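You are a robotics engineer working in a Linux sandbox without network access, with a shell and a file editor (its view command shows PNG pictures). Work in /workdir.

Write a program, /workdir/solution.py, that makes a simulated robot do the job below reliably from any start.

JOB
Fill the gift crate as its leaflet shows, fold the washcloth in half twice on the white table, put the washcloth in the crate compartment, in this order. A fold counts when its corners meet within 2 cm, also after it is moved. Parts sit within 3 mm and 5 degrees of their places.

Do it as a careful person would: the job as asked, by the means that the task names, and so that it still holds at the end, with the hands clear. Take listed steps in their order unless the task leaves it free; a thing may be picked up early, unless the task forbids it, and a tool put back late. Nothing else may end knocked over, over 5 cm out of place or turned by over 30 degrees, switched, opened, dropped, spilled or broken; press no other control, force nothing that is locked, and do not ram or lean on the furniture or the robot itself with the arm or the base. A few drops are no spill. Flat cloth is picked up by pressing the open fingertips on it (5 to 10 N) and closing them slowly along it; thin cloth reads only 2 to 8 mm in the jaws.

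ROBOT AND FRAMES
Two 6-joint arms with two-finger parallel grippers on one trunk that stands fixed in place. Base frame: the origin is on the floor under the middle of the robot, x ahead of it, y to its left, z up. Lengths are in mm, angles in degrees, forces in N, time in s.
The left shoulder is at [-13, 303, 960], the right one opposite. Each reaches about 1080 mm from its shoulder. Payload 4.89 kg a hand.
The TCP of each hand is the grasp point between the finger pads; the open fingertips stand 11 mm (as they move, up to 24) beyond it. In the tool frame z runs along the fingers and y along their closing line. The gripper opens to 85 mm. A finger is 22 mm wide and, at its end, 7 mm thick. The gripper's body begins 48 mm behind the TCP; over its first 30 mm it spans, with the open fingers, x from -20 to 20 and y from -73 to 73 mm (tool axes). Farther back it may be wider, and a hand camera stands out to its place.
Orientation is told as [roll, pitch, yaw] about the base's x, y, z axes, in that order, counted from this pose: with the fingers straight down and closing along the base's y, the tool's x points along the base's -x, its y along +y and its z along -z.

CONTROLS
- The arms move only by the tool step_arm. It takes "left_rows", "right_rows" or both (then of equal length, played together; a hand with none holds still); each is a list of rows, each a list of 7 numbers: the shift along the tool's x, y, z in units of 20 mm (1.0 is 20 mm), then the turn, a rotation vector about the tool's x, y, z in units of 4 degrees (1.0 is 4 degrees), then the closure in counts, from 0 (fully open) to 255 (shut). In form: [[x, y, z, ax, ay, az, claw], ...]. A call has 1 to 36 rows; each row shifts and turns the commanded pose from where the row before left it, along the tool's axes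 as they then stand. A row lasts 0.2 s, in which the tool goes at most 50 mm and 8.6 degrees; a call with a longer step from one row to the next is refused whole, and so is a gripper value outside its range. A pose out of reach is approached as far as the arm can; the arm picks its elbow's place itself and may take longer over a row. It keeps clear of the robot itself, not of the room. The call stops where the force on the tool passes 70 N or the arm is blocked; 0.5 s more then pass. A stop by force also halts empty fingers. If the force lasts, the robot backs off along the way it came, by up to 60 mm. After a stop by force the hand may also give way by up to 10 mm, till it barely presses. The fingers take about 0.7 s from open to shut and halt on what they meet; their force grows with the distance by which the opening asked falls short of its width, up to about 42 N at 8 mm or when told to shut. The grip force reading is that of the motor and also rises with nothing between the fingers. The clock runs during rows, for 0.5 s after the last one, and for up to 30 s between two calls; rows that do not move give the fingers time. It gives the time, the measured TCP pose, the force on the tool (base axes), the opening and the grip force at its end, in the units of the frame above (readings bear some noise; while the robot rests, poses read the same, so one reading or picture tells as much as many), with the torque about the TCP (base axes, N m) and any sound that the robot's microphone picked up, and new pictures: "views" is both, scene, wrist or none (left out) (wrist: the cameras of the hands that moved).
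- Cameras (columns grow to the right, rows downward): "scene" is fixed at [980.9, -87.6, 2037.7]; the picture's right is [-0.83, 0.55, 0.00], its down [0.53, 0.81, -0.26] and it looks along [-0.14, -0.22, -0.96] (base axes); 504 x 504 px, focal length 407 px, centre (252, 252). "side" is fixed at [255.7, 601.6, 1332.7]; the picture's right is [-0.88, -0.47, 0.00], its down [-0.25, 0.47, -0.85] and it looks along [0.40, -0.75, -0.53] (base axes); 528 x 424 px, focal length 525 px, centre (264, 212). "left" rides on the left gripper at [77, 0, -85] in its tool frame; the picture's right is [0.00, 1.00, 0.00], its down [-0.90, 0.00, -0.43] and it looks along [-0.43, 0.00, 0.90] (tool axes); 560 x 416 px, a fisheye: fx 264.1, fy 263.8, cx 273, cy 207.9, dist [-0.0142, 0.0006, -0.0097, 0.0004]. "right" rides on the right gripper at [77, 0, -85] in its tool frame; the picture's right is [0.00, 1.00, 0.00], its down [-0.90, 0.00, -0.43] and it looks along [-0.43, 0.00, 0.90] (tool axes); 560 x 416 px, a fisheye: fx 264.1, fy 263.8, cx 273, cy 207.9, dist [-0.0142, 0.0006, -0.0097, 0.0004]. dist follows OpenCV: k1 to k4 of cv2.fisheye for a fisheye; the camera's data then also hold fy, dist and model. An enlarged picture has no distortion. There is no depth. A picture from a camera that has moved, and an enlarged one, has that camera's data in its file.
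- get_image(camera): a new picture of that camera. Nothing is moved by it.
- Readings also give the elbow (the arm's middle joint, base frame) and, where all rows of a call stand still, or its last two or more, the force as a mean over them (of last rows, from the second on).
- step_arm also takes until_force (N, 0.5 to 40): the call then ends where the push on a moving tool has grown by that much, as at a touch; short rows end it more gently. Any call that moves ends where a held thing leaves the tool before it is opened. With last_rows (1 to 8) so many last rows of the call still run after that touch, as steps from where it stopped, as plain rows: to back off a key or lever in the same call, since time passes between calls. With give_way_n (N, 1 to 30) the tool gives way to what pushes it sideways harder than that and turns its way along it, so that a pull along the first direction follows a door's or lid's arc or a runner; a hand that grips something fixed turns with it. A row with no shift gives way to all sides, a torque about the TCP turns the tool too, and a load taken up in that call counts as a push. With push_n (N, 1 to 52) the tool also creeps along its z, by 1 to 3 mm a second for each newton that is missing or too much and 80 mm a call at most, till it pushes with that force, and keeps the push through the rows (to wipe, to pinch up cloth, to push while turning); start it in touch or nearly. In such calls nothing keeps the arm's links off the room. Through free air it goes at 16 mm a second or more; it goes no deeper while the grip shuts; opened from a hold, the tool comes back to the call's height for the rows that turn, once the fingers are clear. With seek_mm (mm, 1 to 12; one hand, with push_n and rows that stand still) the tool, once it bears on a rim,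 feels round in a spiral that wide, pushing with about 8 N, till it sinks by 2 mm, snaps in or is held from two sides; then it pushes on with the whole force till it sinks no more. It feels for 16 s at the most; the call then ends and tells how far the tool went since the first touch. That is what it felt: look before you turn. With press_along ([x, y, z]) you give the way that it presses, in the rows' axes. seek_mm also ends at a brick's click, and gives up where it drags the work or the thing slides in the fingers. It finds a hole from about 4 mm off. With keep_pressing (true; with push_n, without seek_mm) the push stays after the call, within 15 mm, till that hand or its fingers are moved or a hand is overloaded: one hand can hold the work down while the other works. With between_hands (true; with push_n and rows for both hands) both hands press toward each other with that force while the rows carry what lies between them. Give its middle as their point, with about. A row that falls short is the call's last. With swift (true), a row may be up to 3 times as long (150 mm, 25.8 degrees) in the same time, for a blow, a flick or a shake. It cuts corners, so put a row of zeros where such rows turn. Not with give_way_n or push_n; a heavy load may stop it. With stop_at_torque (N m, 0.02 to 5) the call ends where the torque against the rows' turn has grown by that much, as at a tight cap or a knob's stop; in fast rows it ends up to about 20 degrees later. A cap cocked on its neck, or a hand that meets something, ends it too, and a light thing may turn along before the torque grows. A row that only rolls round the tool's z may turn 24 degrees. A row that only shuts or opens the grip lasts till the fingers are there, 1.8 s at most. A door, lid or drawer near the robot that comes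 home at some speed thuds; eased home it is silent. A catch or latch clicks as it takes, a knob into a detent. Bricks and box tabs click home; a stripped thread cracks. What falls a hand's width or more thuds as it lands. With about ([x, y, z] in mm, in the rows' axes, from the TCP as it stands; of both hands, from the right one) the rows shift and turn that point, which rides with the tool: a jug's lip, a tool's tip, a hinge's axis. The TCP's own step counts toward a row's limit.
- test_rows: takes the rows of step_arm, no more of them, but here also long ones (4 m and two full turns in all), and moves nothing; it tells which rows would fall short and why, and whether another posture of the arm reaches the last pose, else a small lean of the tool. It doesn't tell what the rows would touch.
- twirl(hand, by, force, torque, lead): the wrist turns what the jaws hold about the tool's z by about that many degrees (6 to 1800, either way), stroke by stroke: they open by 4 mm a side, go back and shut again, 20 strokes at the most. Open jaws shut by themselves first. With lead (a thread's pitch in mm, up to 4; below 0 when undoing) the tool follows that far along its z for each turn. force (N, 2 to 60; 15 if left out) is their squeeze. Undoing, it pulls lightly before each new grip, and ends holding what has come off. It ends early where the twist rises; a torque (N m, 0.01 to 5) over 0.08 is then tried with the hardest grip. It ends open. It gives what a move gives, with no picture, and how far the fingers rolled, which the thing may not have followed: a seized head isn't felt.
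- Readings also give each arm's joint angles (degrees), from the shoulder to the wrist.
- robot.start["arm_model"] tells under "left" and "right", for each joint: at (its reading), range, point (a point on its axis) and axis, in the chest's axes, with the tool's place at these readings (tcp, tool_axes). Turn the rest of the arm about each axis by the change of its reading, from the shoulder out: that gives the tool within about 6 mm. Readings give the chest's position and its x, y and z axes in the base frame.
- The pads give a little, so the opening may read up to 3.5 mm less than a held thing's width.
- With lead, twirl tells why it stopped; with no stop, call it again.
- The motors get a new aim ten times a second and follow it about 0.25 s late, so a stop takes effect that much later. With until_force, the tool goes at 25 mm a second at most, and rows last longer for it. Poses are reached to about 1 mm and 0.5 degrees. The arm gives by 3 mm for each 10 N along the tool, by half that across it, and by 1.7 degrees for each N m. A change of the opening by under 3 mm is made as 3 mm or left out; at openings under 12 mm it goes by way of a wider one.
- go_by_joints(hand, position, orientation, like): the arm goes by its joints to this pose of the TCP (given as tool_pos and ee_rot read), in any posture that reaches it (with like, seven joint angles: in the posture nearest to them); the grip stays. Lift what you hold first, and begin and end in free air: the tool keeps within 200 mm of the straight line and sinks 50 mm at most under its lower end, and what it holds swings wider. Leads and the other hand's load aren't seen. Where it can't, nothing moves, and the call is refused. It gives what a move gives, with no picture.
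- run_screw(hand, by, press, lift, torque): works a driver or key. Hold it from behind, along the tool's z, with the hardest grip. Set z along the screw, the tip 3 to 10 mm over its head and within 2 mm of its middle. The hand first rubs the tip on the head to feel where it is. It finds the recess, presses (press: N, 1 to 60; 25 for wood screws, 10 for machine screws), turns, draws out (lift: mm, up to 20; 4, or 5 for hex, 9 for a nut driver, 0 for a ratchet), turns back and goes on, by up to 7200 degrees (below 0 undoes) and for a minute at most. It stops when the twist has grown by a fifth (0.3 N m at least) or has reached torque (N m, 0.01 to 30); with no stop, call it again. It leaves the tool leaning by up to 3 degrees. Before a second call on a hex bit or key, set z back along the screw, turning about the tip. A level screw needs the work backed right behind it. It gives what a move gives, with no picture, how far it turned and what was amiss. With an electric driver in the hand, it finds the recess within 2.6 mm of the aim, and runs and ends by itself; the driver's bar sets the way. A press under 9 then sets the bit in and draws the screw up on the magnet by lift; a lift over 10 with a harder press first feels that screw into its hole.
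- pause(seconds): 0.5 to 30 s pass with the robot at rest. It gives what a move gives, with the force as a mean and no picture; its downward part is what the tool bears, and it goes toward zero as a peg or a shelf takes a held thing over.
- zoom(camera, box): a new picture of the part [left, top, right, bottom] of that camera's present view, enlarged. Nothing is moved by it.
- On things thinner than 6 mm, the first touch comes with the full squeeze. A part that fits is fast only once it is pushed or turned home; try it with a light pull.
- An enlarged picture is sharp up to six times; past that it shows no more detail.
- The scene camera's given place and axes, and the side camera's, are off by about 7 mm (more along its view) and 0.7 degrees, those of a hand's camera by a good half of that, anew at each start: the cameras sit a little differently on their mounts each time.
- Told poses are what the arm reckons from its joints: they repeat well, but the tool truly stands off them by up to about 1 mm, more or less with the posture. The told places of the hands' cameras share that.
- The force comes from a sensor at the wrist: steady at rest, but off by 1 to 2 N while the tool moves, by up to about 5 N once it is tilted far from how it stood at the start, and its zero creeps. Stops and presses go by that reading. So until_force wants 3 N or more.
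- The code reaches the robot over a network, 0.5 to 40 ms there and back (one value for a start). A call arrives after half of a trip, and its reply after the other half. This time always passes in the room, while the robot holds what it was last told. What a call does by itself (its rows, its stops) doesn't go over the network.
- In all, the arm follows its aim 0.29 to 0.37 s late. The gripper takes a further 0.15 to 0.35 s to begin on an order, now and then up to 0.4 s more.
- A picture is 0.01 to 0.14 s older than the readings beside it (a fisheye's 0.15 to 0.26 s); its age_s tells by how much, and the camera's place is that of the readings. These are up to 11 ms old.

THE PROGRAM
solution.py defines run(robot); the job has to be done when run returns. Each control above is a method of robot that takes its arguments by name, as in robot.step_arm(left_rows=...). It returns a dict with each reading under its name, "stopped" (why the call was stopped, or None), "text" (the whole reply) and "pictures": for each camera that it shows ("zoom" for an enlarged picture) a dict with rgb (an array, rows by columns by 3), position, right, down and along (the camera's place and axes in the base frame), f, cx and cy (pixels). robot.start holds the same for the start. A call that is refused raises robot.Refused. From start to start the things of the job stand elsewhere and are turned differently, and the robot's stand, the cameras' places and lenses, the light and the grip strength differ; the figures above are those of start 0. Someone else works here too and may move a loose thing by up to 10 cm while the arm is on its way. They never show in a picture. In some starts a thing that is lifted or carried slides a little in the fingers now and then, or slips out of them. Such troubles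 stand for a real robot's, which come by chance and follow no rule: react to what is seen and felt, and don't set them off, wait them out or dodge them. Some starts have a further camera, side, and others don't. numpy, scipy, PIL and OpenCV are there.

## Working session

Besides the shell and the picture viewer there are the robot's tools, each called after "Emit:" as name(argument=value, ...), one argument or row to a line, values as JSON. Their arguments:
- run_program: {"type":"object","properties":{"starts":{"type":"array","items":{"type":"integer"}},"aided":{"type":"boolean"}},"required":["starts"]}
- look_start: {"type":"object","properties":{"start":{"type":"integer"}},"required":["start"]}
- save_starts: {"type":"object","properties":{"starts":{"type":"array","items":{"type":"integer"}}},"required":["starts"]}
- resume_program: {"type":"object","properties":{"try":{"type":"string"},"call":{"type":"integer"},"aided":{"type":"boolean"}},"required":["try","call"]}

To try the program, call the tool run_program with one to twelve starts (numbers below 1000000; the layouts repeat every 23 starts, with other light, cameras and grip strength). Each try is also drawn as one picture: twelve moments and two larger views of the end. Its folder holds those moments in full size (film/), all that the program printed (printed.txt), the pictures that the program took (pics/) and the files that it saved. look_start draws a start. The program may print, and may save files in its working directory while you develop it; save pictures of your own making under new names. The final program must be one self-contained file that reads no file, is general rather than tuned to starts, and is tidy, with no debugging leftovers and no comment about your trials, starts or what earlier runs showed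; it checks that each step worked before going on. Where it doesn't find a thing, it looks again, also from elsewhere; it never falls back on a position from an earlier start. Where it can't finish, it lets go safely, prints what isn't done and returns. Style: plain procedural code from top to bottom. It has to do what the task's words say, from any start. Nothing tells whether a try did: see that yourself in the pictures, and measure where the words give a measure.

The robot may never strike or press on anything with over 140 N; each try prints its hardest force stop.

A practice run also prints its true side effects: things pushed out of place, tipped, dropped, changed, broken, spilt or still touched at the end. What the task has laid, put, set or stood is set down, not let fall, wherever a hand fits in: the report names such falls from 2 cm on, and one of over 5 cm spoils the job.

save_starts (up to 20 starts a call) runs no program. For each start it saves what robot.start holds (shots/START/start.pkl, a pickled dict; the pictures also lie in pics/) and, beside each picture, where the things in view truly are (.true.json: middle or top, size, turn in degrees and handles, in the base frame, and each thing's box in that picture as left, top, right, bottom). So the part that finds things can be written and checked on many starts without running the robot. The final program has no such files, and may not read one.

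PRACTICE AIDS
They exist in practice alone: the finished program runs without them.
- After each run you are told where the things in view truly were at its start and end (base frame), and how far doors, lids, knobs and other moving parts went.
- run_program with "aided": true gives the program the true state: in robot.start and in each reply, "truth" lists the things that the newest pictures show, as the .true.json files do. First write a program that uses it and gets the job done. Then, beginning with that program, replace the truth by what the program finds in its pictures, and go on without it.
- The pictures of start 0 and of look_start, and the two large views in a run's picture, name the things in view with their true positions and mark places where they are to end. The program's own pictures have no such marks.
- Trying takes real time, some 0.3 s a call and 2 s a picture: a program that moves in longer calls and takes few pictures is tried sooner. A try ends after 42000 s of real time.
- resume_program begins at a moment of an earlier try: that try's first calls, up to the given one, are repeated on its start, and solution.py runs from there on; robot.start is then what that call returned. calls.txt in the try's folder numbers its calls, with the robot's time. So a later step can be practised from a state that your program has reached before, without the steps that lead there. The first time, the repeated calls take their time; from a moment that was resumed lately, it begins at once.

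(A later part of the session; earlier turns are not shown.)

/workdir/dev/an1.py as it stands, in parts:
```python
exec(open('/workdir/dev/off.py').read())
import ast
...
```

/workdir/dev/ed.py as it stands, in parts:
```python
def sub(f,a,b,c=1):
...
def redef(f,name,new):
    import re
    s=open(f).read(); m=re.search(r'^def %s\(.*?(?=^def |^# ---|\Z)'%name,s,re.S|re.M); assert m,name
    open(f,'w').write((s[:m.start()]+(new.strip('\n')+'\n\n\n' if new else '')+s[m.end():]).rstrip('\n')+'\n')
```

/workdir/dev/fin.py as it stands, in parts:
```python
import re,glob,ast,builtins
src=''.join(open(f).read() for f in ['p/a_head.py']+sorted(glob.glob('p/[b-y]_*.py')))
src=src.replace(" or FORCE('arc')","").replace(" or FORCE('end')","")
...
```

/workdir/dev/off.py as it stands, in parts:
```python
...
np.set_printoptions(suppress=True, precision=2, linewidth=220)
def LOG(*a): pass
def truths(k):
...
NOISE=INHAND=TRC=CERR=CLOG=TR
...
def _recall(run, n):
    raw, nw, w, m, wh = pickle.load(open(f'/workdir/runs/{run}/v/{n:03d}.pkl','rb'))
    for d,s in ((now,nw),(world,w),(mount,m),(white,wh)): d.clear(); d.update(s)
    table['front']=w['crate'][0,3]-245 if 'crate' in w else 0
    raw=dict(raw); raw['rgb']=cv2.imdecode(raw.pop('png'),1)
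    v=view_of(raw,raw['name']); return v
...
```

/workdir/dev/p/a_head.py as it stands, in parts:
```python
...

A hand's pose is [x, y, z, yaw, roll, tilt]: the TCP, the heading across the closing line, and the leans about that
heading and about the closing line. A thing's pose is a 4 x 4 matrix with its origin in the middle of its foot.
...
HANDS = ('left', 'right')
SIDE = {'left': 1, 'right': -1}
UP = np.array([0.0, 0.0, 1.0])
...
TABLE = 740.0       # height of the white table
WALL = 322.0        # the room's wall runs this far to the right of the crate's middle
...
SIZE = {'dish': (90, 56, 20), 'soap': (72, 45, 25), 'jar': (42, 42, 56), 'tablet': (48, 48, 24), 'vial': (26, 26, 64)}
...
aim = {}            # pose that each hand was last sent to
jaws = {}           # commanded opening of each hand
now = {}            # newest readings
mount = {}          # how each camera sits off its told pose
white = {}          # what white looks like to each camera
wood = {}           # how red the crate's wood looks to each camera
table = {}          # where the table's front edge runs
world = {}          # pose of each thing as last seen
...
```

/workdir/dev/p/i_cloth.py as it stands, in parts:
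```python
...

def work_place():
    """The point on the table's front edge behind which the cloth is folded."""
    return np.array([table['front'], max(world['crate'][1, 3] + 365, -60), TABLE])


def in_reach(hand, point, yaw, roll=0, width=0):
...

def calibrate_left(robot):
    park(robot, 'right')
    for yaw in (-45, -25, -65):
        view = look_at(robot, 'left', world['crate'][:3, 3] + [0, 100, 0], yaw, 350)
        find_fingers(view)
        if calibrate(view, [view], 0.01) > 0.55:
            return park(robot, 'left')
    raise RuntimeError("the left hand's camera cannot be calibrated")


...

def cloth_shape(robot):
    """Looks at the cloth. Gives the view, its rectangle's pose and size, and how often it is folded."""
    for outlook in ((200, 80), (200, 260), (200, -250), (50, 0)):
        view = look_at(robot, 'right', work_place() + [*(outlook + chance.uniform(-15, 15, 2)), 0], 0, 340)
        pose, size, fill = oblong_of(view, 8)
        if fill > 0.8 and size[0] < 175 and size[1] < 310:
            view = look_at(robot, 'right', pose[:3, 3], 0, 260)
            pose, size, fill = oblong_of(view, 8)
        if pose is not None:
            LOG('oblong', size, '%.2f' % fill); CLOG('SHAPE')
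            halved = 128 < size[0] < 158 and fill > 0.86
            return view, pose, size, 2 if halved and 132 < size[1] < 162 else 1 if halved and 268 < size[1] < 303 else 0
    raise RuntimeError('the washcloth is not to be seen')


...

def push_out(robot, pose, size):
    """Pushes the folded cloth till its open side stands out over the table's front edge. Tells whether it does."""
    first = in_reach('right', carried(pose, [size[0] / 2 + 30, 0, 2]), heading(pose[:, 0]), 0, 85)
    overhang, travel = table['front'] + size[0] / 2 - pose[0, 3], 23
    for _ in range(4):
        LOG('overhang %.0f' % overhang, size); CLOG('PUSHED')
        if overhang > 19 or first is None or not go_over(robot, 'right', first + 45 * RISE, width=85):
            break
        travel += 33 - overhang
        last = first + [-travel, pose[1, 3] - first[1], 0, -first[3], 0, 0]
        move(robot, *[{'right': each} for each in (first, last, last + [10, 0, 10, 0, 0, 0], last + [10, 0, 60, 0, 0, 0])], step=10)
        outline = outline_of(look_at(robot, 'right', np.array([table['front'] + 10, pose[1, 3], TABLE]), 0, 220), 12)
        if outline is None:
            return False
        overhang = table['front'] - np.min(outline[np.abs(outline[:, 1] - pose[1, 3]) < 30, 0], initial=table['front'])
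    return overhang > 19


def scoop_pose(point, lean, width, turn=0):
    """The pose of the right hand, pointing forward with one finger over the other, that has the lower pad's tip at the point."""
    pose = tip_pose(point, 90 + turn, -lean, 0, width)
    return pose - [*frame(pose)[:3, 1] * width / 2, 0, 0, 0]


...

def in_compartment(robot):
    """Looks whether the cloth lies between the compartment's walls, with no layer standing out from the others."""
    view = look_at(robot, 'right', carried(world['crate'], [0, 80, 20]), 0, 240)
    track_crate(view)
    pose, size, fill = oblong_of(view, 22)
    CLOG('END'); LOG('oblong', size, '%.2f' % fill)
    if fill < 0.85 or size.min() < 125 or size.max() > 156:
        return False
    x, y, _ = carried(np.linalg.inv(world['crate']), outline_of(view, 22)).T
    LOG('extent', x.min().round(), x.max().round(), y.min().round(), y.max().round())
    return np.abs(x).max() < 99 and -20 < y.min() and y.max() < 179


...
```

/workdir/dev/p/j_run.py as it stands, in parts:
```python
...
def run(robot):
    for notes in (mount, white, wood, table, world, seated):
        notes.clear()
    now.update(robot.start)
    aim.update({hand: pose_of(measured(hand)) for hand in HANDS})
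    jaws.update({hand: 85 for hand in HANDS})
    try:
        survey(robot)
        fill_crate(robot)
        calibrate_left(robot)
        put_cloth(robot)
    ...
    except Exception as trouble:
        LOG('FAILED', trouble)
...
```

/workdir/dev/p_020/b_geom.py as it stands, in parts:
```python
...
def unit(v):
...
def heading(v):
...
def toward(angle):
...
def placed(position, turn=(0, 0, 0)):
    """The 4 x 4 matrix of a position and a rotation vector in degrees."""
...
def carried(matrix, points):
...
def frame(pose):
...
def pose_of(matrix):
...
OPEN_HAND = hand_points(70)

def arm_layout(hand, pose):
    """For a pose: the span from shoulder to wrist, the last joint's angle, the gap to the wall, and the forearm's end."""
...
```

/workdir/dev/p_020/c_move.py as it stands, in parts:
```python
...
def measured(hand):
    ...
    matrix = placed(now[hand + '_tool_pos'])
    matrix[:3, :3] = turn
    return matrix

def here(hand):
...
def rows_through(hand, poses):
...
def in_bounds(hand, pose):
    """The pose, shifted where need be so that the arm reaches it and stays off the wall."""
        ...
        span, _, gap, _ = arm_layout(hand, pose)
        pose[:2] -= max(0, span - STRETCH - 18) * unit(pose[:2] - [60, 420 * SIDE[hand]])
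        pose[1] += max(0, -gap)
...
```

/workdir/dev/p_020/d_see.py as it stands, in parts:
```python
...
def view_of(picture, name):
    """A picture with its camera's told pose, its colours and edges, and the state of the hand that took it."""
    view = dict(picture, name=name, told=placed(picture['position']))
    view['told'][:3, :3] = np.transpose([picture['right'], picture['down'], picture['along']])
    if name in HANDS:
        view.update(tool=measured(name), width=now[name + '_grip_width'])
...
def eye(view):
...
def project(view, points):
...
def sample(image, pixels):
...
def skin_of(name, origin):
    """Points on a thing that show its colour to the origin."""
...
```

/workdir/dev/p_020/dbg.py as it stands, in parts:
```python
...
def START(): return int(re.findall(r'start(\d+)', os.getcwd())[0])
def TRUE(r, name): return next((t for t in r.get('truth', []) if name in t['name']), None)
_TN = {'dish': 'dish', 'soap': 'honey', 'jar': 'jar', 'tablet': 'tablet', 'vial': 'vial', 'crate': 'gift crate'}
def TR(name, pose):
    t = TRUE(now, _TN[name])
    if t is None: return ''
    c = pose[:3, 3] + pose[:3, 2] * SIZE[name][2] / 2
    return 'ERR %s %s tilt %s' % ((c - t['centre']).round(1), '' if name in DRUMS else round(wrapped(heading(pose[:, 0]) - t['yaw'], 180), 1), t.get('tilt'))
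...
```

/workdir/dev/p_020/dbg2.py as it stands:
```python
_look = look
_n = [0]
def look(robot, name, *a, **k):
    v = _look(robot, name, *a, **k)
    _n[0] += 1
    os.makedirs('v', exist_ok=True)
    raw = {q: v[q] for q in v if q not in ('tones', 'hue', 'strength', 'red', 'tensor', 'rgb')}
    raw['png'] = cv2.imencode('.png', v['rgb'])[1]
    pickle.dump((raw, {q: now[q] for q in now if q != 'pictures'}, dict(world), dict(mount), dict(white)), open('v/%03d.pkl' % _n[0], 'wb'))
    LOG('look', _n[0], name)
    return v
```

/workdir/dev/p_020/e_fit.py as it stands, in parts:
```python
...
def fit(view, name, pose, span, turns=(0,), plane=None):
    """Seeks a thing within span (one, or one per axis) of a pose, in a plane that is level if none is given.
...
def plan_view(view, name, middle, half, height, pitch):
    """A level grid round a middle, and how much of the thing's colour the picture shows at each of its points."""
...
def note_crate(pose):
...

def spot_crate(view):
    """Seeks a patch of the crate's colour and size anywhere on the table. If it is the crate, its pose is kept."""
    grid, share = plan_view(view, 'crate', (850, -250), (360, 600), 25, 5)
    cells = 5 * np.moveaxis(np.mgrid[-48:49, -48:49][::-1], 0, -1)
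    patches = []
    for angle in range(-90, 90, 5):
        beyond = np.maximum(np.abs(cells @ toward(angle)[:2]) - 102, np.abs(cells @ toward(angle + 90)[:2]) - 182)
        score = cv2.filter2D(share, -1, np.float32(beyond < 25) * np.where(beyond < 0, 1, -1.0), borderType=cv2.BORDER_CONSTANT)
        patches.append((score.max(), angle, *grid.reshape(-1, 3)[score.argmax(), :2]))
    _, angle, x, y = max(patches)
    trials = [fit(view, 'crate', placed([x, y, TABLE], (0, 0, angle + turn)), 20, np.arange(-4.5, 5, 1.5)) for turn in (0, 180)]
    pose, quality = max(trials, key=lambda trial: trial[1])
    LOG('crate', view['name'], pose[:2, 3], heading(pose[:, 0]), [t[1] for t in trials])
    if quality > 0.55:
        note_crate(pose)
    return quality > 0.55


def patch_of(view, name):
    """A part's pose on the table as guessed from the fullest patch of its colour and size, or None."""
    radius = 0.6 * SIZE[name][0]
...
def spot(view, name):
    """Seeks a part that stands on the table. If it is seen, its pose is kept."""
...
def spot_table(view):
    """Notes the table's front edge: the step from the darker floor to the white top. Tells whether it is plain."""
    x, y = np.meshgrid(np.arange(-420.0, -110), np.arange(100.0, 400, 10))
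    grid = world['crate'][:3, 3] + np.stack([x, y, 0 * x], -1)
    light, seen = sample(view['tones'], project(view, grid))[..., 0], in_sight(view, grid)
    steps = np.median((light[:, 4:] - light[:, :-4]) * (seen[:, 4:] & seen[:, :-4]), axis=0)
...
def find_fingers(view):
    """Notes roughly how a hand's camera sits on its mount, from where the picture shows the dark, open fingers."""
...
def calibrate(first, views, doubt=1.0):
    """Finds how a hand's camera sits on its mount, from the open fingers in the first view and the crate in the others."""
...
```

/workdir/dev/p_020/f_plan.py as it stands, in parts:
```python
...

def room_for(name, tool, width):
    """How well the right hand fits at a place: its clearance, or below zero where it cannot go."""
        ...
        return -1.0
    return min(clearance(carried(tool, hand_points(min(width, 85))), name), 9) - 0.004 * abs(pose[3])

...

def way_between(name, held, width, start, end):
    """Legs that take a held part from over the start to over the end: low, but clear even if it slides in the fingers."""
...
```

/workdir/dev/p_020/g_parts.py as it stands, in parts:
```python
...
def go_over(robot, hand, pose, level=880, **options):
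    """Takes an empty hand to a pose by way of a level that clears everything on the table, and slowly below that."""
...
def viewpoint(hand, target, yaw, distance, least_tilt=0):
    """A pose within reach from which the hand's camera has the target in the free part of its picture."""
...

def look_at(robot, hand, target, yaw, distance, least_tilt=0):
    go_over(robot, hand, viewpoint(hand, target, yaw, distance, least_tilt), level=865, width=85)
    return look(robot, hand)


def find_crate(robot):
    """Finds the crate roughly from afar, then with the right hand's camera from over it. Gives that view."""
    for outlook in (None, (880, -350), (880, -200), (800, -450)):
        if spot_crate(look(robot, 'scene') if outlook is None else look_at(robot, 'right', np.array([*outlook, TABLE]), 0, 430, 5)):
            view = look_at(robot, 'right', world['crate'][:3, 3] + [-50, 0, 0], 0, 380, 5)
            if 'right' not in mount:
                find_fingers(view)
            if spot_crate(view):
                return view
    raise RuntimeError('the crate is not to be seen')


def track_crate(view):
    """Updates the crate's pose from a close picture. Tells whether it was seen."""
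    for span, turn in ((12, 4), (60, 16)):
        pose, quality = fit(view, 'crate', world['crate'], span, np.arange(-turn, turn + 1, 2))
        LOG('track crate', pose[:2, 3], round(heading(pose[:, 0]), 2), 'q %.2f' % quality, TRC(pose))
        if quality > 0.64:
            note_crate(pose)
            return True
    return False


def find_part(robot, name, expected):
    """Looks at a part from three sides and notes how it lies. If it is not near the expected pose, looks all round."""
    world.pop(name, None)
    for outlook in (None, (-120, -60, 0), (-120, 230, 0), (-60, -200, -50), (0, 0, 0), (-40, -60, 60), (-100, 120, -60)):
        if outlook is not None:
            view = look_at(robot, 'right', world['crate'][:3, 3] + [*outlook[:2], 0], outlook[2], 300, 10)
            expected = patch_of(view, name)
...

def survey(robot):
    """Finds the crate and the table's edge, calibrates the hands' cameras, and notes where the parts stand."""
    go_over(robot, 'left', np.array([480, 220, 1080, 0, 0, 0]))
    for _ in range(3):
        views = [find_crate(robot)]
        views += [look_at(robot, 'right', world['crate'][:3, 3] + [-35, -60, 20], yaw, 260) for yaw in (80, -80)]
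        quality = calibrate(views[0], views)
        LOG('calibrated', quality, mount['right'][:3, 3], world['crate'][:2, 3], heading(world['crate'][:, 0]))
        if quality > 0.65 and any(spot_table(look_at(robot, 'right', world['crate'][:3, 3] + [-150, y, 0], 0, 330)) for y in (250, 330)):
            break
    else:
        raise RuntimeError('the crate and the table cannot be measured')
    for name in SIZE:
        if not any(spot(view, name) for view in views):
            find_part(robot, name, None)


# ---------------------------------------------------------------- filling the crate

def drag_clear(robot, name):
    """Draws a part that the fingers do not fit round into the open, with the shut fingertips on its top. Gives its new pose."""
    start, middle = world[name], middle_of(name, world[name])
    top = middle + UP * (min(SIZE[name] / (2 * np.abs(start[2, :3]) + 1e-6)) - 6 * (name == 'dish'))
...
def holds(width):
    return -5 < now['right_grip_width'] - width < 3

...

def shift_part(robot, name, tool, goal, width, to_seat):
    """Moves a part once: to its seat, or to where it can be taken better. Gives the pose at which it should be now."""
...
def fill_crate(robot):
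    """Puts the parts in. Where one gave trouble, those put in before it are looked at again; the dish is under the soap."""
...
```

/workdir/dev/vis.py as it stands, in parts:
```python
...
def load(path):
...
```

View /tmp/s.png

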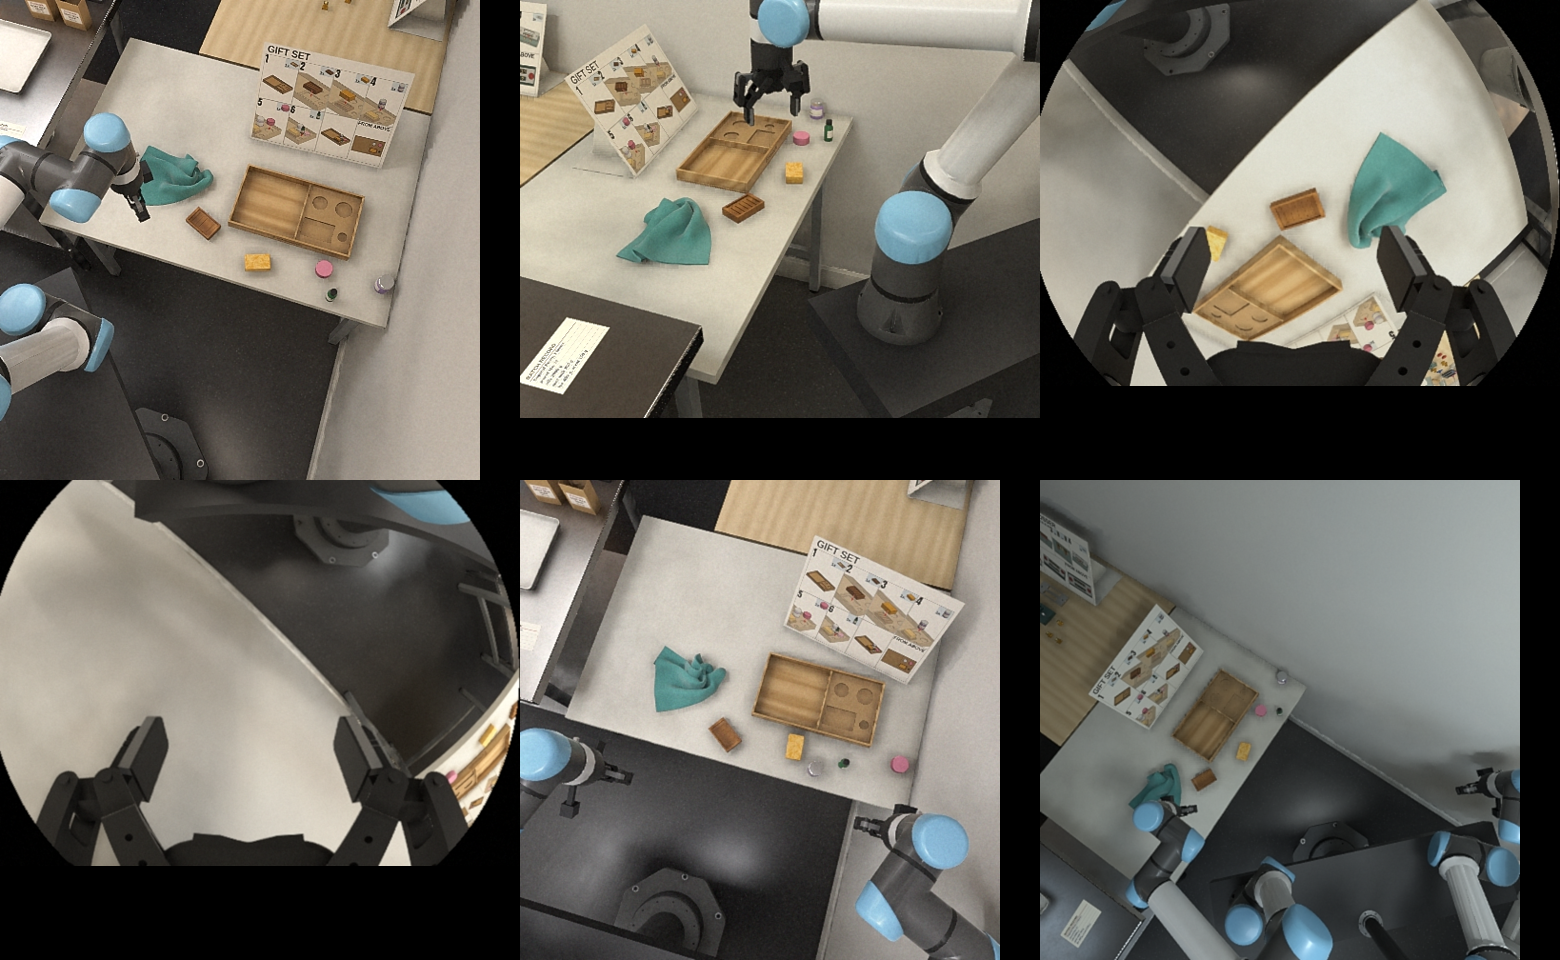

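```bash
cd /workdir/dev; cp -r p p_021; cp ../solution.py final_021.py; cd p; cat > /tmp/e.py <<'E'
import sys,re; sys.path.insert(0,'..')
from ed import *
sub('a_head.py','''A hand's pose is''','''Places are in the table's axes: x from its front edge away from the robot, y along that edge to the left, z up.
A hand's pose is''')
sub('a_head.py',"# where the table's front edge runs","# the turn from the robot's axes to the table's, and where the front edge runs")
f='b_geom.py'
redef(f,'arm_layout','''
def shoulder(hand):
    return carried(table['axes'], [60, 420 * SIDE[hand], 960])


def lead_hand():
    """The hand whose shoulder is nearer to the crate."""
    return min(HANDS, key=lambda hand: np.linalg.norm(shoulder(hand) - world['crate'][:3, 3]))


def arm_layout(hand, pose):
    """For a pose: the span from shoulder to wrist, the last joint's angle, the gap to the wall, and the forearm's end."""
    tool = frame(pose)
    wrist = tool[:3, 3] - 242 * tool[:3, 2]
    out = wrist - shoulder(hand)
    swing = heading(out) + SIDE[hand] * np.degrees(np.arcsin(134 / max(np.hypot(*out[:2]), 134)))
    across = toward(swing + 90)
    forearm = wrist - 100 * unit(np.cross(tool[:3, 2], across)) + SIDE[hand] * 134 * across
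    rightmost = min(forearm[1] - 70, wrist[1] - 62, carried(tool, OPEN_HAND)[:, 1].min())
    gap = rightmost - world['crate'][1, 3] + WALL if 'crate' in world else np.inf
    return np.linalg.norm(forearm - shoulder(hand)), swing - pose[3], gap, forearm
''')
f='c_move.py'
sub(f,"    matrix[:3, :3] = turn\n    return matrix","    matrix[:3, :3] = turn\n    return table['axes'] @ matrix")
sub(f,"unit(pose[:2] - [60, 420 * SIDE[hand]])","unit(pose[:2] - shoulder(hand)[:2])")
redef(f,'move','''
def steps_between(begin, end, step):
    """Even steps from one list of poses to another: none longer than step, none turning by more than a row can."""
    change = np.array(end) - begin
    count = max(1, np.linalg.norm(change[:, :3], axis=1).max() / step, np.linalg.norm(change[:, 3:], axis=1).max() / 7)
    return list(np.linspace(begin, end, int(np.ceil(count - 1e-6)) + 1)[1:])


def move(robot, *legs, step=40, width=None, **options):
    """Moves the hands through legs of the form {hand: pose}. Tells whether they got there without a stop."""
    hands = list(legs[0])
    way = [np.array([here(hand) for hand in hands])]
    for leg in legs:
        for poses in steps_between(way[-1], [leg[hand] for hand in hands], step):
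            way += steps_between(way[-1], [in_bounds(hand, pose) for hand, pose in zip(hands, poses)], 49)
    if width is not None:
        jaws.update({hand: width for hand in hands})
    for first in range(1, len(way), 36):
        chunk = dict(zip(hands, np.swapaxes(way[first:first + 36], 0, 1)))
        now.update(robot.step_arm(**{hand + '_rows': rows_through(hand, chunk[hand]) for hand in hands}, **options))
        aim.update({hand: chunk[hand][-1] for hand in hands})
        astray = any(np.linalg.norm(here(hand)[:3] - aim[hand][:3]) > 20 for hand in hands)
        LOG('move', [(h[0], aim[h].round(1).tolist(), (here(h) - aim[h]).round(1).tolist(), now[h + '_force'], now[h + '_moment'], now[h + '_grip_width']) for h in hands], (now['stopped'] or '')[:70], 'ASTRAY' * astray, NOISE())
        if now['stopped'] or astray:
            return False
    return True
''')
sub('d_see.py',"""    view = dict(picture, name=name, told=placed(picture['position']))
    view['told'][:3, :3] = np.transpose([picture['right'], picture['down'], picture['along']])
""","""    told = placed(picture['position'])
    told[:3, :3] = np.transpose([picture['right'], picture['down'], picture['along']])
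    view = dict(picture, name=name, told=table['axes'] @ told)
""")
redef('e_fit.py','spot_crate','''
def spot_crate(view):
    """Tries the patches of the crate's colour and size anywhere before the robot. If one is the crate, its pose is kept."""
    grid, share = plan_view(view, 'crate', (750, 0), (550, 1100), 25, 5)
    cells = 5 * np.moveaxis(np.mgrid[-48:49, -48:49][::-1], 0, -1)
    angles, scores = np.arange(-90, 90, 5), []
    for angle in angles:
        beyond = np.maximum(np.abs(cells @ toward(angle)[:2]) - 102, np.abs(cells @ toward(angle + 90)[:2]) - 182)
        scores.append(cv2.filter2D(share, -1, np.float32(beyond < 25) * np.where(beyond < 0, 1, -1.0), borderType=cv2.BORDER_CONSTANT))
    grid, score, angles = grid.reshape(-1, 3), np.max(scores, axis=0).ravel(), angles[np.argmax(scores, axis=0)].ravel()
    for _ in range(3):
        best = score.argmax()
        pose, quality = fit(view, 'crate', placed([*grid[best, :2], TABLE], UP * angles[best]), 20, np.arange(-4.5, 5, 1.5))
        LOG('crate', view['name'], pose[:2, 3], heading(pose[:, 0]), quality)
        if quality > 0.55:
            note_crate(pose)
            return True
        score[np.linalg.norm(grid - grid[best], axis=1) < 150] = -np.inf
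    return False
''')
E
python3 /tmp/e.py; cd ..; sed -i "s/^def LOG(\*a): pass/def LOG(*a): pass\ntable['axes']=np.eye(4)/" off.py; cat > /tmp/t.py <<'E'
exec(open('/workdir/dev/off.py').read())
from PIL import Image
from multiprocessing import Pool
import re
D={}
for d in sorted(glob.glob('/workdir/runs/*/pics'))+glob.glob('/workdir/shots/*/pics'):
    D[int(re.findall(r'(\d+)/pics',d)[0])]=d
def one(k):
    out=[]
    for cam in ('scene','side'):
        f=D[k]+'/000_%s'%cam
        if not os.path.exists(f+'.png'): continue
        p=json.load(open(f+'.json')); p['rgb']=np.array(Image.open(f+'.png').convert('RGB'))
        for x in (white,wood,world,mount): x.clear()
        L=[]; globals()['LOG']=lambda *a: L.append(a)
        ok=spot_crate(view_of(p,cam))
        out.append((cam,ok,len(L),L[-1][2].round().tolist(),round(L[-1][3],1),round(L[-1][4],2)))
    return k,out
with Pool(4) as P: R=P.map(one,sorted(D))
pickle.dump(R,open('/tmp/R.pkl','wb'))
print(len(R),'scene ok',sum(o[0][1] for k,o in R),'side',sum(o[1][1] for k,o in R if len(o)>1),'of',sum(len(o)>1 for k,o in R))
for k,o in R:
    if not o[0][1] or o[0][2]>1 or abs(o[0][4])>2 or (len(o)>1 and o[1][1] and np.linalg.norm(np.subtract(o[0][3],o[1][3]))>60): print(k,k%23,o)
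E
time python3 /tmp/t.py
```

```text
92 scene ok 91 side 86 of 92
19 19 [('scene', True, 1, [799.0, 434.0], np.float64(44.5), np.float64(0.83)), ('side', True, 1, [800.0, 425.0], np.float64(45.5), np.float64(0.62))]
42 19 [('scene', False, 3, [1222.0, 896.0], np.float64(48.0), np.float64(0.14)), ('side', True, 1, [812.0, 432.0], np.float64(44.8), np.float64(0.73))]
65 19 [('scene', True, 1, [802.0, 431.0], np.float64(44.7), np.float64(0.85)), ('side', True, 1, [811.0, 420.0], np.float64(44.6), np.float64(0.64))]
88 19 [('scene', True, 1, [811.0, 441.0], np.float64(44.8), np.float64(0.85)), ('side', True, 1, [789.0, 431.0], np.float64(44.7), np.float64(0.59))]
207 0 [('scene', True, 1, [858.0, -463.0], np.float64(-0.1), np.float64(0.77)), ('side', True, 1, [846.0, -395.0], np.float64(5.0), np.float64(0.58))]
real	0m20.939s
user	0m39.949s
sys	0m1.293s
```

```bash
cd /workdir/dev; cat > /tmp/t2.py <<'E'
exec(open('/workdir/dev/off.py').read())
from PIL import Image
import re
def load(d,cam):
    f=d+'/000_%s'%cam; p=json.load(open(f+'.json')); p['rgb']=np.array(Image.open(f+'.png').convert('RGB')); return p
for k in (42,19,65,88):
    for x in (white,wood,world,mount): x.clear()
    v=view_of(load('/workdir/shots/%d/pics'%k,'scene'),'scene')
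    pose=placed([807,430,740],(0,0,45)); px=project(v,carried(pose,skin_of('crate',None)))
    print(k,white,np.percentile(sample(v['hue'],px),[10,50,90]),np.percentile(sample(v['strength'],px),[10,50,90]), sample(v['rgb'],project(v,carried(pose,[[100,450,0],[-200,600,0]]))))
    L=[]; LOG=lambda *a: L.append(a); spot_crate(v); print([(l[2].round(),round(l[3],1),round(l[4],2)) for l in L])
D={}
for d in sorted(glob.glob('/workdir/runs/*/pics'))+glob.glob('/workdir/shots/*/pics'): D[int(re.findall(r'(\d+)/pics',d)[0])]=d
def one(k):
    out=[]
    for cam in HANDS:
        p=load(D[k],cam)
        for x in (white,wood,world,mount): x.clear()
        R=np.transpose([p['right'],p['down'],p['along']])
        now[cam+'_tool_pos']=np.array(p['position'])+[77,0,-85]; now[cam+'_ee_rot']=[0,0,0]; now[cam+'_grip_width']=85
        L=[]; globals()['LOG']=lambda *a: L.append(a)
        ok=spot_crate(view_of(p,cam)); out.append((ok,L[-1][2],L[-1][3],L[-1][4]))
    return k,out
from multiprocessing import Pool
with Pool(4) as P: R2=dict(P.map(one,sorted(D)))
R=dict(pickle.load(open('/tmp/R.pkl','rb')))
print([sum(R2[k][i][0] for k in R2) for i in (0,1)],sum(R2[k][0][0] or R2[k][1][0] for k in R2))
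for k in R2:
    for i in (0,1):
        ref=R[k][0] if R[k][0][1] else R[k][1]
        if R2[k][i][0] and np.linalg.norm(R2[k][i][1]-ref[3])>35: print('false',k,i,R2[k][i])
print(R2[42],R2[19])
E
time python3 /tmp/t2.py
```

```text
42 {'scene': array([153.7 , 160.97, 160.03], dtype=float32)} [-59.01 -57.71 -55.9 ] [0.37 0.41 0.46] [[ 99 104 100]
 [ 64  68  69]]
[(array([804., 442.]), np.float64(45.7), np.float64(0.52)), (array([1115.,  996.]), np.float64(-91.2), np.float64(0.11)), (array([1222.,  896.]), np.float64(48.0), np.float64(0.14))]
19 {'scene': array([199.63, 188.02, 171.45], dtype=float32)} [-60.52 -57.   -53.61] [0.33 0.35 0.42] [[195 188 172]
 [106 139 149]]
[(array([799., 434.]), np.float64(44.5), np.float64(0.83))]
65 {'scene': array([198.52, 191.86, 179.47], dtype=float32)} [-60.27 -56.63 -54.5 ] [0.35 0.37 0.44] [[196 190 177]
 [217 210 196]]
[(array([802., 431.]), np.float64(44.7), np.float64(0.85))]
88 {'scene': array([155.08, 147.25, 134.04], dtype=float32)} [-58.14 -55.69 -53.85] [0.36 0.39 0.43] [[ 51  48  43]
 [157 148 135]]
[(array([811., 441.]), np.float64(44.8), np.float64(0.85))]
[28, 25] 45
false 6 1 (True, array([ 960.94, -345.71]), np.float64(89.8004559641533), np.float64(0.6666666666666666))
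false 7 0 (True, array([ 863.03, -524.02]), np.float64(-2.7272491374548204), np.float64(0.6881720430107527))
false 7 1 (True, array([ 866.13, -365.68]), np.float64(-0.778496459770897), np.float64(0.7672413793103449))
false 29 1 (True, array([ 872.29, -212.75]), np.float64(-2.9919015468362837), np.float64(0.5903614457831325))
false 57 0 (True, array([ 952.6, -431. ]), np.float64(-89.7564857926937), np.float64(0.56875))
false 72 0 (True, array([ 849.67, -252.42]), np.float64(6.8337080186274095), np.float64(0.6052631578947368))
false 95 0 (True, array([ 948.25, -349.93]), np.float64(89.63570828536476), np.float64(0.6593406593406593))
false 115 1 (True, array([ 870.56, -369.41]), np.float64(-2.7618757251772563), np.float64(0.5595238095238095))
false 126 0 (True, array([ 953.69, -449.43]), np.float64(88.10405424434222), np.float64(0.6329113924050633))
[(False, array([742.63, 420.12]), np.float64(15.316976376253983), np.float64(0.25396825396825395)), (False, array([509.51, 321.65]), np.float64(76.08563323199603), np.float64(0.29085367009407137))] [(False, array([612.82, 508.8 ]), np.float64(-94.15786802433438), np.float64(0.16464891041162227)), (False, array([765.49, 322.57]), np.float64(67.61556752463892), np.float64(0.13793103448275862))]
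real	0m30.184s
user	0m57.945s
sys	0m0.857s
```

```bash
cd /workdir/dev/p; cat > /tmp/e.py <<'E'
import sys,re; sys.path.insert(0,'..')
from ed import *
def lead(f,name):
    s=open(f).read(); m=re.search(r'^def %s\(.*?(?=^def |^# ---|\Z)'%name,s,re.S|re.M); b=m.group(0)
    assert "'right" in b,name
    b=re.sub(r"'right_(\w+)'",r"hand + '_\1'",b).replace("'right'","hand").replace('the right hand','the leading hand')
    h=re.match(r'def .*?:\n(    """.*?"""\n)?',b,re.S)
    b=b[:h.end()]+"    hand = lead_hand()\n"+('\n' if b[h.end():].startswith('    def ') else '')+b[h.end():]
    open(f,'w').write(s[:m.start()]+b+s[m.end():])
f='e_fit.py'
sub(f,"def spot_crate(view):","def spot_crate(view, least=0.55):")
sub(f,"        if quality > 0.55:\n            note_crate","        if quality > least:\n            note_crate")
sub(f,"""    x, y = np.meshgrid(np.arange(-420.0, -110), np.arange(100.0, 400, 10))
    grid = world['crate'][:3, 3] + np.stack([x, y, 0 * x], -1)
""","""    x, y = np.meshgrid(world['crate'][0, 3] + np.arange(-420, -110), work_line() + np.arange(-260, 40, 10))
    grid = np.stack([x, y, TABLE + 0 * x], -1)
""")
sub('b_geom.py',"def arm_layout(",'''def free_line():
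    """The y of the middle of the table's free part, to the left of the crate."""
    return max(world['crate'][1, 3] + 365, shoulder('left')[1] - 480)


def work_line():
    """The y at which the cloth is folded: on the free part or, if the right arm stands far off, straight before that."""
    return free_line() if lead_hand() == 'right' else shoulder('right')[1] + 125


def arm_layout(''')
f='f_plan.py'
lead(f,'room_for'); lead(f,'way_between')
sub(f,"0.004 * abs(pose[3])","0.004 * abs(pose[3] - heading(table['axes'][:, 0]))")
f='g_parts.py'
redef(f,'look_at','''
def look_at(robot, hand, target, yaw, distance, least_tilt=0):
    """Takes a picture of the target. The yaw is counted from the way that the robot faces."""
    go_over(robot, hand, viewpoint(hand, target, yaw + heading(table['axes'][:, 0]), distance, least_tilt), level=865, width=85)
    return look(robot, hand)


def park(robot, hand):
    go_over(robot, hand, np.array([shoulder(hand)[0] + 420, work_line() + 330 * SIDE[hand], 1000, -30 * SIDE[hand], 0, 0]), width=85)


def square_up():
    """Turns the axes that places are given in, so that they run along those of the crate and the table."""
    angle = heading(world['crate'][:, 0])
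    for notes, name in ((table, 'axes'), (world, 'crate')):
        notes[name] = placed((0, 0, 0), -angle * UP) @ notes[name]
    aim.update({hand: pose_of(measured(hand)) for hand in HANDS})


def sight_crate(robot):
    """Finds the crate roughly from afar. If it is hidden, each arm in turn draws back and looks out as well."""
    cameras = [name for name in ('scene', 'side') if name in robot.start['pictures']]
    for hand in (None, *HANDS):
        if hand is not None:
            out = (here(hand)[:3] - shoulder(hand)) * (1 - UP)
            drawn_back = shoulder(hand) + min(400, np.linalg.norm(out)) * unit(out) + 130 * UP
            move(robot, {hand: np.array([*drawn_back, heading(out), 0, 30])}, step=25)
            cameras.append(hand)
        if any(spot_crate(look(robot, name), 0.55 if name in HANDS else 0.42) for name in cameras):
            white.clear()
            wood.clear()
            return square_up()
    raise RuntimeError('the crate is not to be seen')
''')
redef(f,'find_crate','''
def find_crate(robot):
    """Finds the crate with the leading hand's camera, from over its last place or from beside that. Gives that view."""
    hand = lead_hand()
    for offset in ((-50, 0, 0), (-50, 120, 0), (-120, -60, 0)):
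        view = look_at(robot, hand, world['crate'][:3, 3] + offset, 0, 380, 5)
        if hand not in mount:
            find_fingers(view)
        if spot_crate(view):
            return view
    raise RuntimeError('the crate is not to be seen')
''')
redef(f,'survey','''
def survey(robot):
    """Finds the crate and the table's edge, calibrates the leading hand's camera, and notes where the parts stand."""
    sight_crate(robot)
    hand = lead_hand()
    park(robot, other_hand(hand))
    for _ in range(4):
        views = [find_crate(robot)]
        views += [look_at(robot, hand, world['crate'][:3, 3] + [-35, -60, 20], yaw, 260) for yaw in (80, -80)]
        quality = calibrate(views[0], views)
        LOG('calibrated', quality, mount[hand][:3, 3], world['crate'][:2, 3], heading(world['crate'][:, 0]))
        edge = np.array([world['crate'][0, 3] - 150, work_line(), TABLE])
        if abs(heading(world['crate'][:, 0])) > 1:
            square_up()
        elif quality > 0.65 and any(spot_table(look_at(robot, hand, edge - [0, y, 0], 0, 330)) for y in (115, 35)):
            break
    else:
        raise RuntimeError('the crate and the table cannot be measured')
    for name in SIZE:
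        if not any(spot(view, name) for view in views):
            find_part(robot, name, None)
''')
sub('b_geom.py',"def free_line(","def other_hand(hand):\n    return 'left' if hand == 'right' else 'right'\n\n\ndef free_line(")
for n in ('find_part','drag_clear','take','lower','feel_in','carry','shift_part'): lead(f,n)
sub(f,"now['right_grip_width'] - width < 3","now[lead_hand() + '_grip_width'] - width < 3")
sub('j_run.py',"    now.update(robot.start)\n","    table['axes'] = np.eye(4)\n    now.update(robot.start)\n")
sub('j_run.py',"calibrate_left(robot)","calibrate_other(robot)")
f='i_cloth.py'
redef(f,'park','')
redef(f,'work_place','''
def work_place():
    """The point on the table's front edge behind which the cloth is folded."""
    return np.array([table['front'], work_line(), TABLE])
''')
redef(f,'calibrate_left','''
def calibrate_other(robot):
    """Calibrates the camera of the hand that has not been at work yet."""
    hand = other_hand(lead_hand())
    park(robot, lead_hand())
    target = world['crate'][:3, 3] + [0, 100, 0]
    for turn in (-8, 12, -28):
        view = look_at(robot, hand, target, heading(target - shoulder(hand)) - heading(table['axes'][:, 0]) + turn, 350)
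        find_fingers(view)
        quality = calibrate(view, [view], 0.01)
        LOG('calibrated', hand, quality, mount[hand][:3, 3])
        if quality > 0.55:
            return park(robot, hand)
    raise RuntimeError("the %s hand's camera cannot be calibrated" % hand)
''')
for n in ('cloth_shape','stir','push_out','clamp','unclamp','lay_in','in_compartment'): lead(f,n)
sub(f,'The pose of the right hand, pointing','The pose of a hand, pointing')
# debug truth in the table's axes
sub('dbg.py',"def TRUE(r, name): return next((t for t in r.get('truth', []) if name in t['name']), None)","""def TRUE(r, name):
    t = next((dict(t) for t in r.get('truth', []) if name in t['name']), None)
    for k in ('centre', 'top', 'own_corners'):
        if t and k in t: t[k] = carried(table['axes'], t[k]).round(1)
    if t and 'yaw' in t: t['yaw'] = round(t['yaw'] + heading(table['axes'][:, 0]), 1)
    return t""")
sub('dbg2.py',"dict(mount), dict(white))","dict(mount), dict(white), dict(table))")
sub('../off.py',"raw, nw, w, m, wh = pickle","raw, nw, w, m, wh, *tb = pickle")
sub('../off.py',"    raw=dict(raw);","    table.update(tb[0] if tb else {'axes':np.eye(4)})\n    raw=dict(raw);")
E
python3 /tmp/e.py; cd ..; grep -n "'right'" p/[e-g]_*.py; cat > x8.py <<'E'
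def TEST(robot, hand, tag, *poses):
    way = [np.array([here(hand)])]
    for p in poses: way += list(np.linspace(way[-1], [p], 6)[1:])
    r = robot.test_rows(**{hand + '_rows': rows_through(hand, [w[0] for w in way[1:]])})
    LOG('TEST', tag, r.get('text', '')[:500])
def run(robot):
    table['axes'] = np.eye(4)
    now.update(robot.start); aim.update({h: pose_of(measured(h)) for h in HANDS}); jaws.update(left=85, right=85)
    survey(robot)
    if START() % 23 != 19: return calibrate_other(robot)
    if START() != 19: fill_crate(robot)
    calibrate_other(robot)
    F = table['front']
    for y in (-200, -300, -400):
        for flip in (0, 1):
            def at(x, z, lean, w, y=y):
                p = scoop_pose(np.array([F + x, y, TABLE + z]), lean, w)
                if flip: p[3:5] = -90, -p[4]
                return p
            TEST(robot, 'left', (y, flip), at(-68, 120, 74, 85), at(-68, -30, 74, 85), at(-7, 3, 78, 45), at(-3, 8, 40, 10), at(85, 185, 40, 10), at(300, 200, 40, 10, -200), at(209, 30, 40, 10, -200))
E
./mk.sh x8.py
```

```text
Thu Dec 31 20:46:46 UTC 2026
```

Emit:
run_program(
  starts=[19,42,15],
  aided=true,
)

```text
start 19: the program ran to its end; ended at 37 s after 25 calls; force stops 0; side effects: none; picture: runs/023_start19/film.png
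truly, at the start (base frame, mm): bamboo soap dish middle [548.0, 523.0, 750.0], turned -69.0 degrees; honey soap middle [631.0, 343.0, 752.0], turned 154.0 degrees; bath salts jar middle [909.0, 123.0, 768.0], turned 155.0 degrees; pink bath tablet middle [789.0, 239.0, 752.0], turned -50.0 degrees; bath oil vial middle [765.0, 163.0, 772.0], turned 3.0 degrees; washcloth middle [541.0, 700.0, 755.0], its own corners [[603.0, 754.0, 747.0], [639.0, 664.0, 743.0], [397.0, 668.0, 743.0], [512.0, 841.0, 743.0]], 43% lying open; white table top [744.0, 642.0, 740.0], turned -45.0 degrees; crate compartment top [751.0, 486.0, 746.0], turned -45.0 degrees
truly, at the end (base frame, mm): bamboo soap dish middle [548.0, 523.0, 750.0], turned -69.0 degrees; honey soap middle [631.0, 343.0, 752.0], turned 154.0 degrees; bath salts jar middle [909.0, 123.0, 768.0], turned 155.0 degrees; pink bath tablet middle [789.0, 239.0, 752.0], turned -50.0 degrees; bath oil vial middle [765.0, 163.0, 772.0], turned 3.0 degrees; washcloth middle [541.0, 700.0, 755.0], its own corners [[603.0, 754.0, 747.0], [639.0, 664.0, 743.0], [397.0, 668.0, 743.0], [512.0, 841.0, 743.0]], 43% lying open; white table top [744.0, 642.0, 740.0], turned -45.0 degrees; crate compartment top [751.0, 486.0, 746.0], turned -45.0 degrees

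start 42: the program crashed; ended at 791 s after 413 calls; force stops 0; side effects: none; picture: runs/023_start42/film.png
truly, at the start (base frame, mm): bamboo soap dish middle [548.0, 523.0, 750.0], turned -69.0 degrees; honey soap middle [631.0, 343.0, 752.0], turned 154.0 degrees; bath salts jar middle [909.0, 123.0, 768.0], turned 155.0 degrees; pink bath tablet middle [789.0, 239.0, 752.0], turned -50.0 degrees; bath oil vial middle [765.0, 163.0, 772.0], turned 3.0 degrees; washcloth middle [541.0, 700.0, 755.0], its own corners [[603.0, 754.0, 747.0], [639.0, 664.0, 743.0], [397.0, 668.0, 743.0], [512.0, 841.0, 743.0]], 43% lying open; white table top [744.0, 642.0, 740.0], turned -45.0 degrees; crate compartment top [751.0, 486.0, 746.0], turned -45.0 degrees
truly, at the end (base frame, mm): bamboo soap dish middle [829.0, 353.0, 762.0], turned -43.0 degrees; honey soap middle [699.0, 295.0, 752.0], turned 90.0 degrees; bath salts jar middle [909.0, 123.0, 768.0], turned 155.0 degrees; pink bath tablet middle [789.0, 239.0, 752.0], turned -50.0 degrees; bath oil vial middle [765.0, 163.0, 772.0], turned 3.0 degrees; washcloth middle [541.0, 700.0, 755.0], its own corners [[603.0, 754.0, 747.0], [639.0, 664.0, 743.0], [397.0, 668.0, 743.0], [512.0, 841.0, 743.0]], 43% lying open; white table top [744.0, 642.0, 740.0], turned -45.0 degrees; crate compartment top [745.0, 486.0, 746.0], turned -43.0 degrees; gift crate middle [803.0, 432.0, 757.0], turned -43.0 degrees
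solution.py:1005: RuntimeWarning: invalid value encountered in arccos
  LOG('located', name, middle_of(name, pose), 'lean %.0f' % np.degrees(np.arccos(pose[2, 2])), 'q %.2f' % quality, TR(name, pose))
Traceback (most recent call last):
  File "solution.py", line 1689, in run
    if START() != 19: fill_crate(robot)
                      ~~~~~~~~~~^^^^^^^
  File "solution.py", line 1177, in fill_crate
    if put_part(robot, name) > 1:
       ~~~~~~~~^^^^^^^^^^^^^
  File "solution.py", line 1171, in put_part
    raise RuntimeError('the %s does not go into its place' % name)
RuntimeError: the soap does not go into its place

start 15: the program ran to its end; ended at 32 s after 19 calls; force stops 0; side effects: none; picture: runs/023_start15/film.png
truly, at the start (base frame, mm): bamboo soap dish middle [747.0, -79.0, 750.0], turned -126.0 degrees; honey soap middle [766.0, -286.0, 752.0], turned 5.0 degrees; bath salts jar middle [719.0, -357.0, 768.0], turned -110.0 degrees; pink bath tablet middle [800.0, -592.0, 752.0], turned 164.0 degrees; bath oil vial middle [757.0, -433.0, 772.0], turned 37.0 degrees; washcloth middle [883.0, 76.0, 757.0], its own corners [[968.0, 68.0, 752.0], [943.0, -20.0, 743.0], [759.0, 139.0, 744.0], [966.0, 181.0, 744.0]], 40% lying open; white table top [1030.0, -122.0, 740.0], turned -90.0 degrees; crate compartment top [925.0, -238.0, 746.0], turned -90.0 degrees
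truly, at the end (base frame, mm): bamboo soap dish middle [747.0, -79.0, 750.0], turned -126.0 degrees; honey soap middle [766.0, -286.0, 752.0], turned 5.0 degrees; bath salts jar middle [719.0, -357.0, 768.0], turned -110.0 degrees; pink bath tablet middle [800.0, -592.0, 752.0], turned 164.0 degrees; bath oil vial middle [757.0, -433.0, 772.0], turned 37.0 degrees; washcloth middle [883.0, 76.0, 757.0], its own corners [[968.0, 68.0, 752.0], [943.0, -20.0, 743.0], [759.0, 139.0, 744.0], [966.0, 181.0, 744.0]], 40% lying open; white table top [1030.0, -122.0, 740.0], turned -90.0 degrees; crate compartment top [925.0, -238.0, 746.0], turned -90.0 degrees; batch card middle [840.0, 540.0, 890.0], turned -87.0 degrees
```

```bash
cd /workdir/runs; grep -v " move \| look " 023_start19/log.txt | cut -c1-420; echo; grep -v " move \| look \| spot \| grip " 023_start42/log.txt | cut -c1-190 | sed -n '4,30p'
```

```text
0.0 crate scene [799.2 434.4] 44.45943397145891 0.8184019370460048
6.1 crate left [ 876.4 -256.3] 0.6338408418482715 0.8640776699029126
17.7 calibrated 0.9233971690258118 [0.6 4.6 2.9] [ 878.4 -257.9] 0.7848471670267888
21.9 front -254.0 step 0.28
21.9 spot dish left [757.2 -10.1 740. ] 66.6 q 0.88
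21.9 spot soap left [ 690.8 -197.7  740. ] 109.7 q 1.00
21.9 spot jar left [ 737.3 -551.3  740. ] -144.3 q 0.91
21.9 spot tablet left [ 731.9 -381.2  740. ] 86.9 q 0.98
21.9 spot vial left [ 661.8 -418.8  740. ] 54.4 q 0.79
31.0 calibrated right 0.8079331941544885 [ 1.9 -0.2  4.9]
37.0 TEST (-200, 0) every row is in reach
37.0 TEST (-200, 1) every row is in reach
37.0 TEST (-300, 0) every row is in reach
37.0 TEST (-300, 1) every row is in reach
37.0 TEST (-400, 0) every row is in reach
37.0 TEST (-400, 1) every row is in reach

20.1 front -255.0 step 0.26
20.1 PLAN dish (array([ 752.9,  -26.3,  768.7, -113.9,    0. ,   -0. ]), array([ 829.1, -350.2,  780.7,  -90.2,    0. ,   -0. ]), 56, True)
25.6 close dish [754.9 -27.2 740. ] 65.2 q 0.96 ERR [-2.2 -1.2  0. ] -0.2 tilt 0
38.7 track crate [ 869.8 -276.8] -0.24 q 0.72 true [ 872.4 -276.9  757. ] -90.6
45.2 lowered, above 6.6
50.2 FELT 0.5 above -0.8
60.8 track crate [ 868.  -276.1] 0.1 q 0.95 true [ 870.3 -276.2  757. ] -90.6
60.8 located dish [ 829.  -349.5  761.5] lean 0 q 0.92 ERR [-2.3 -0.2 -0.5] -0.2 tilt 0
60.8 SEATED dish [ 0.7 -0.9 -0.5] 0.1
60.8 PLAN soap (array([ 682.9, -212.8,  770.6,  -71.6,    0. ,   -0. ]), array([ 829. , -349.5,  796.6,  -89.8,    0. ,   -0. ]), 45, True)
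77.1 close soap [ 684.8 -212.   740. ] 109.0 q 0.72 ERR [-1.6 -0.8  0.5] 0.6 tilt 0
89.8 track crate [ 868.  -276.3] 0.17 q 0.83 true [ 870.3 -276.2  757. ] -90.6
96.5 lowered, above 4.0
127.4 FELT 3.5 above -0.2
138.5 track crate [ 868.1 -277.4] 0.82 q 0.99 true [ 870.3 -277.6  757. ] -89.6
138.5 located soap [ 831. -351.  779.] lean 5 q 0.87 ERR [-1.7 -0.3  1. ] 0.1 tilt 0
138.5 PLAN soap (array([ 832.4, -350.9,  797. ,  -89.5,   -4.5,    0. ]), array([ 698.1, -297.4,  770.6,  -45. ,    0. ,   -0. ]), 45, False)
154.5 close soap [ 829.9 -352.   766.5] 90.7 q 0.57 ERR [-1.8 -1.3  1. ] 0.3 tilt 0
173.2 lowered, above 2.9
184.2 located soap [ 697.1 -297.7  752.5] lean nan q 0.87 ERR [-1.1 -0.1  0.5] -0.0 tilt 0
184.2 PLAN soap (array([ 697.1, -297.7,  770.6,  -44.6,    0. ,   -0. ]), array([ 830. , -351.2,  796.6,  -89.1,    0. ,   -0. ]), 45, True)
199.8 close soap [ 697.6 -298.4  740. ] 135.3 q 0.76 ERR [-0.6 -0.8  0.5] -0.1 tilt 0
212.7 track crate [ 868.4 -277.6] 0.89 q 0.81 true [ 870.3 -277.6  757. ] -89.6
220.0 lowered, above -0.5
230.2 track crate [ 868.  -277.3] 0.79 q 0.95 true [ 870.3 -277.6  757. ] -89.6
230.2 located soap [ 828.2 -350.9  780.9] lean 8 q 0.87 ERR [-2.4  0.5  2.9] -0.4 tilt 0
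230.2 PLAN soap (array([ 827.6, -350.5,  795.3,    1. ,   -1.4,    7.1]), array([ 696.1, -295.5,  766.7,  -45. ,    0. ,   15. ]), 72, False)
```

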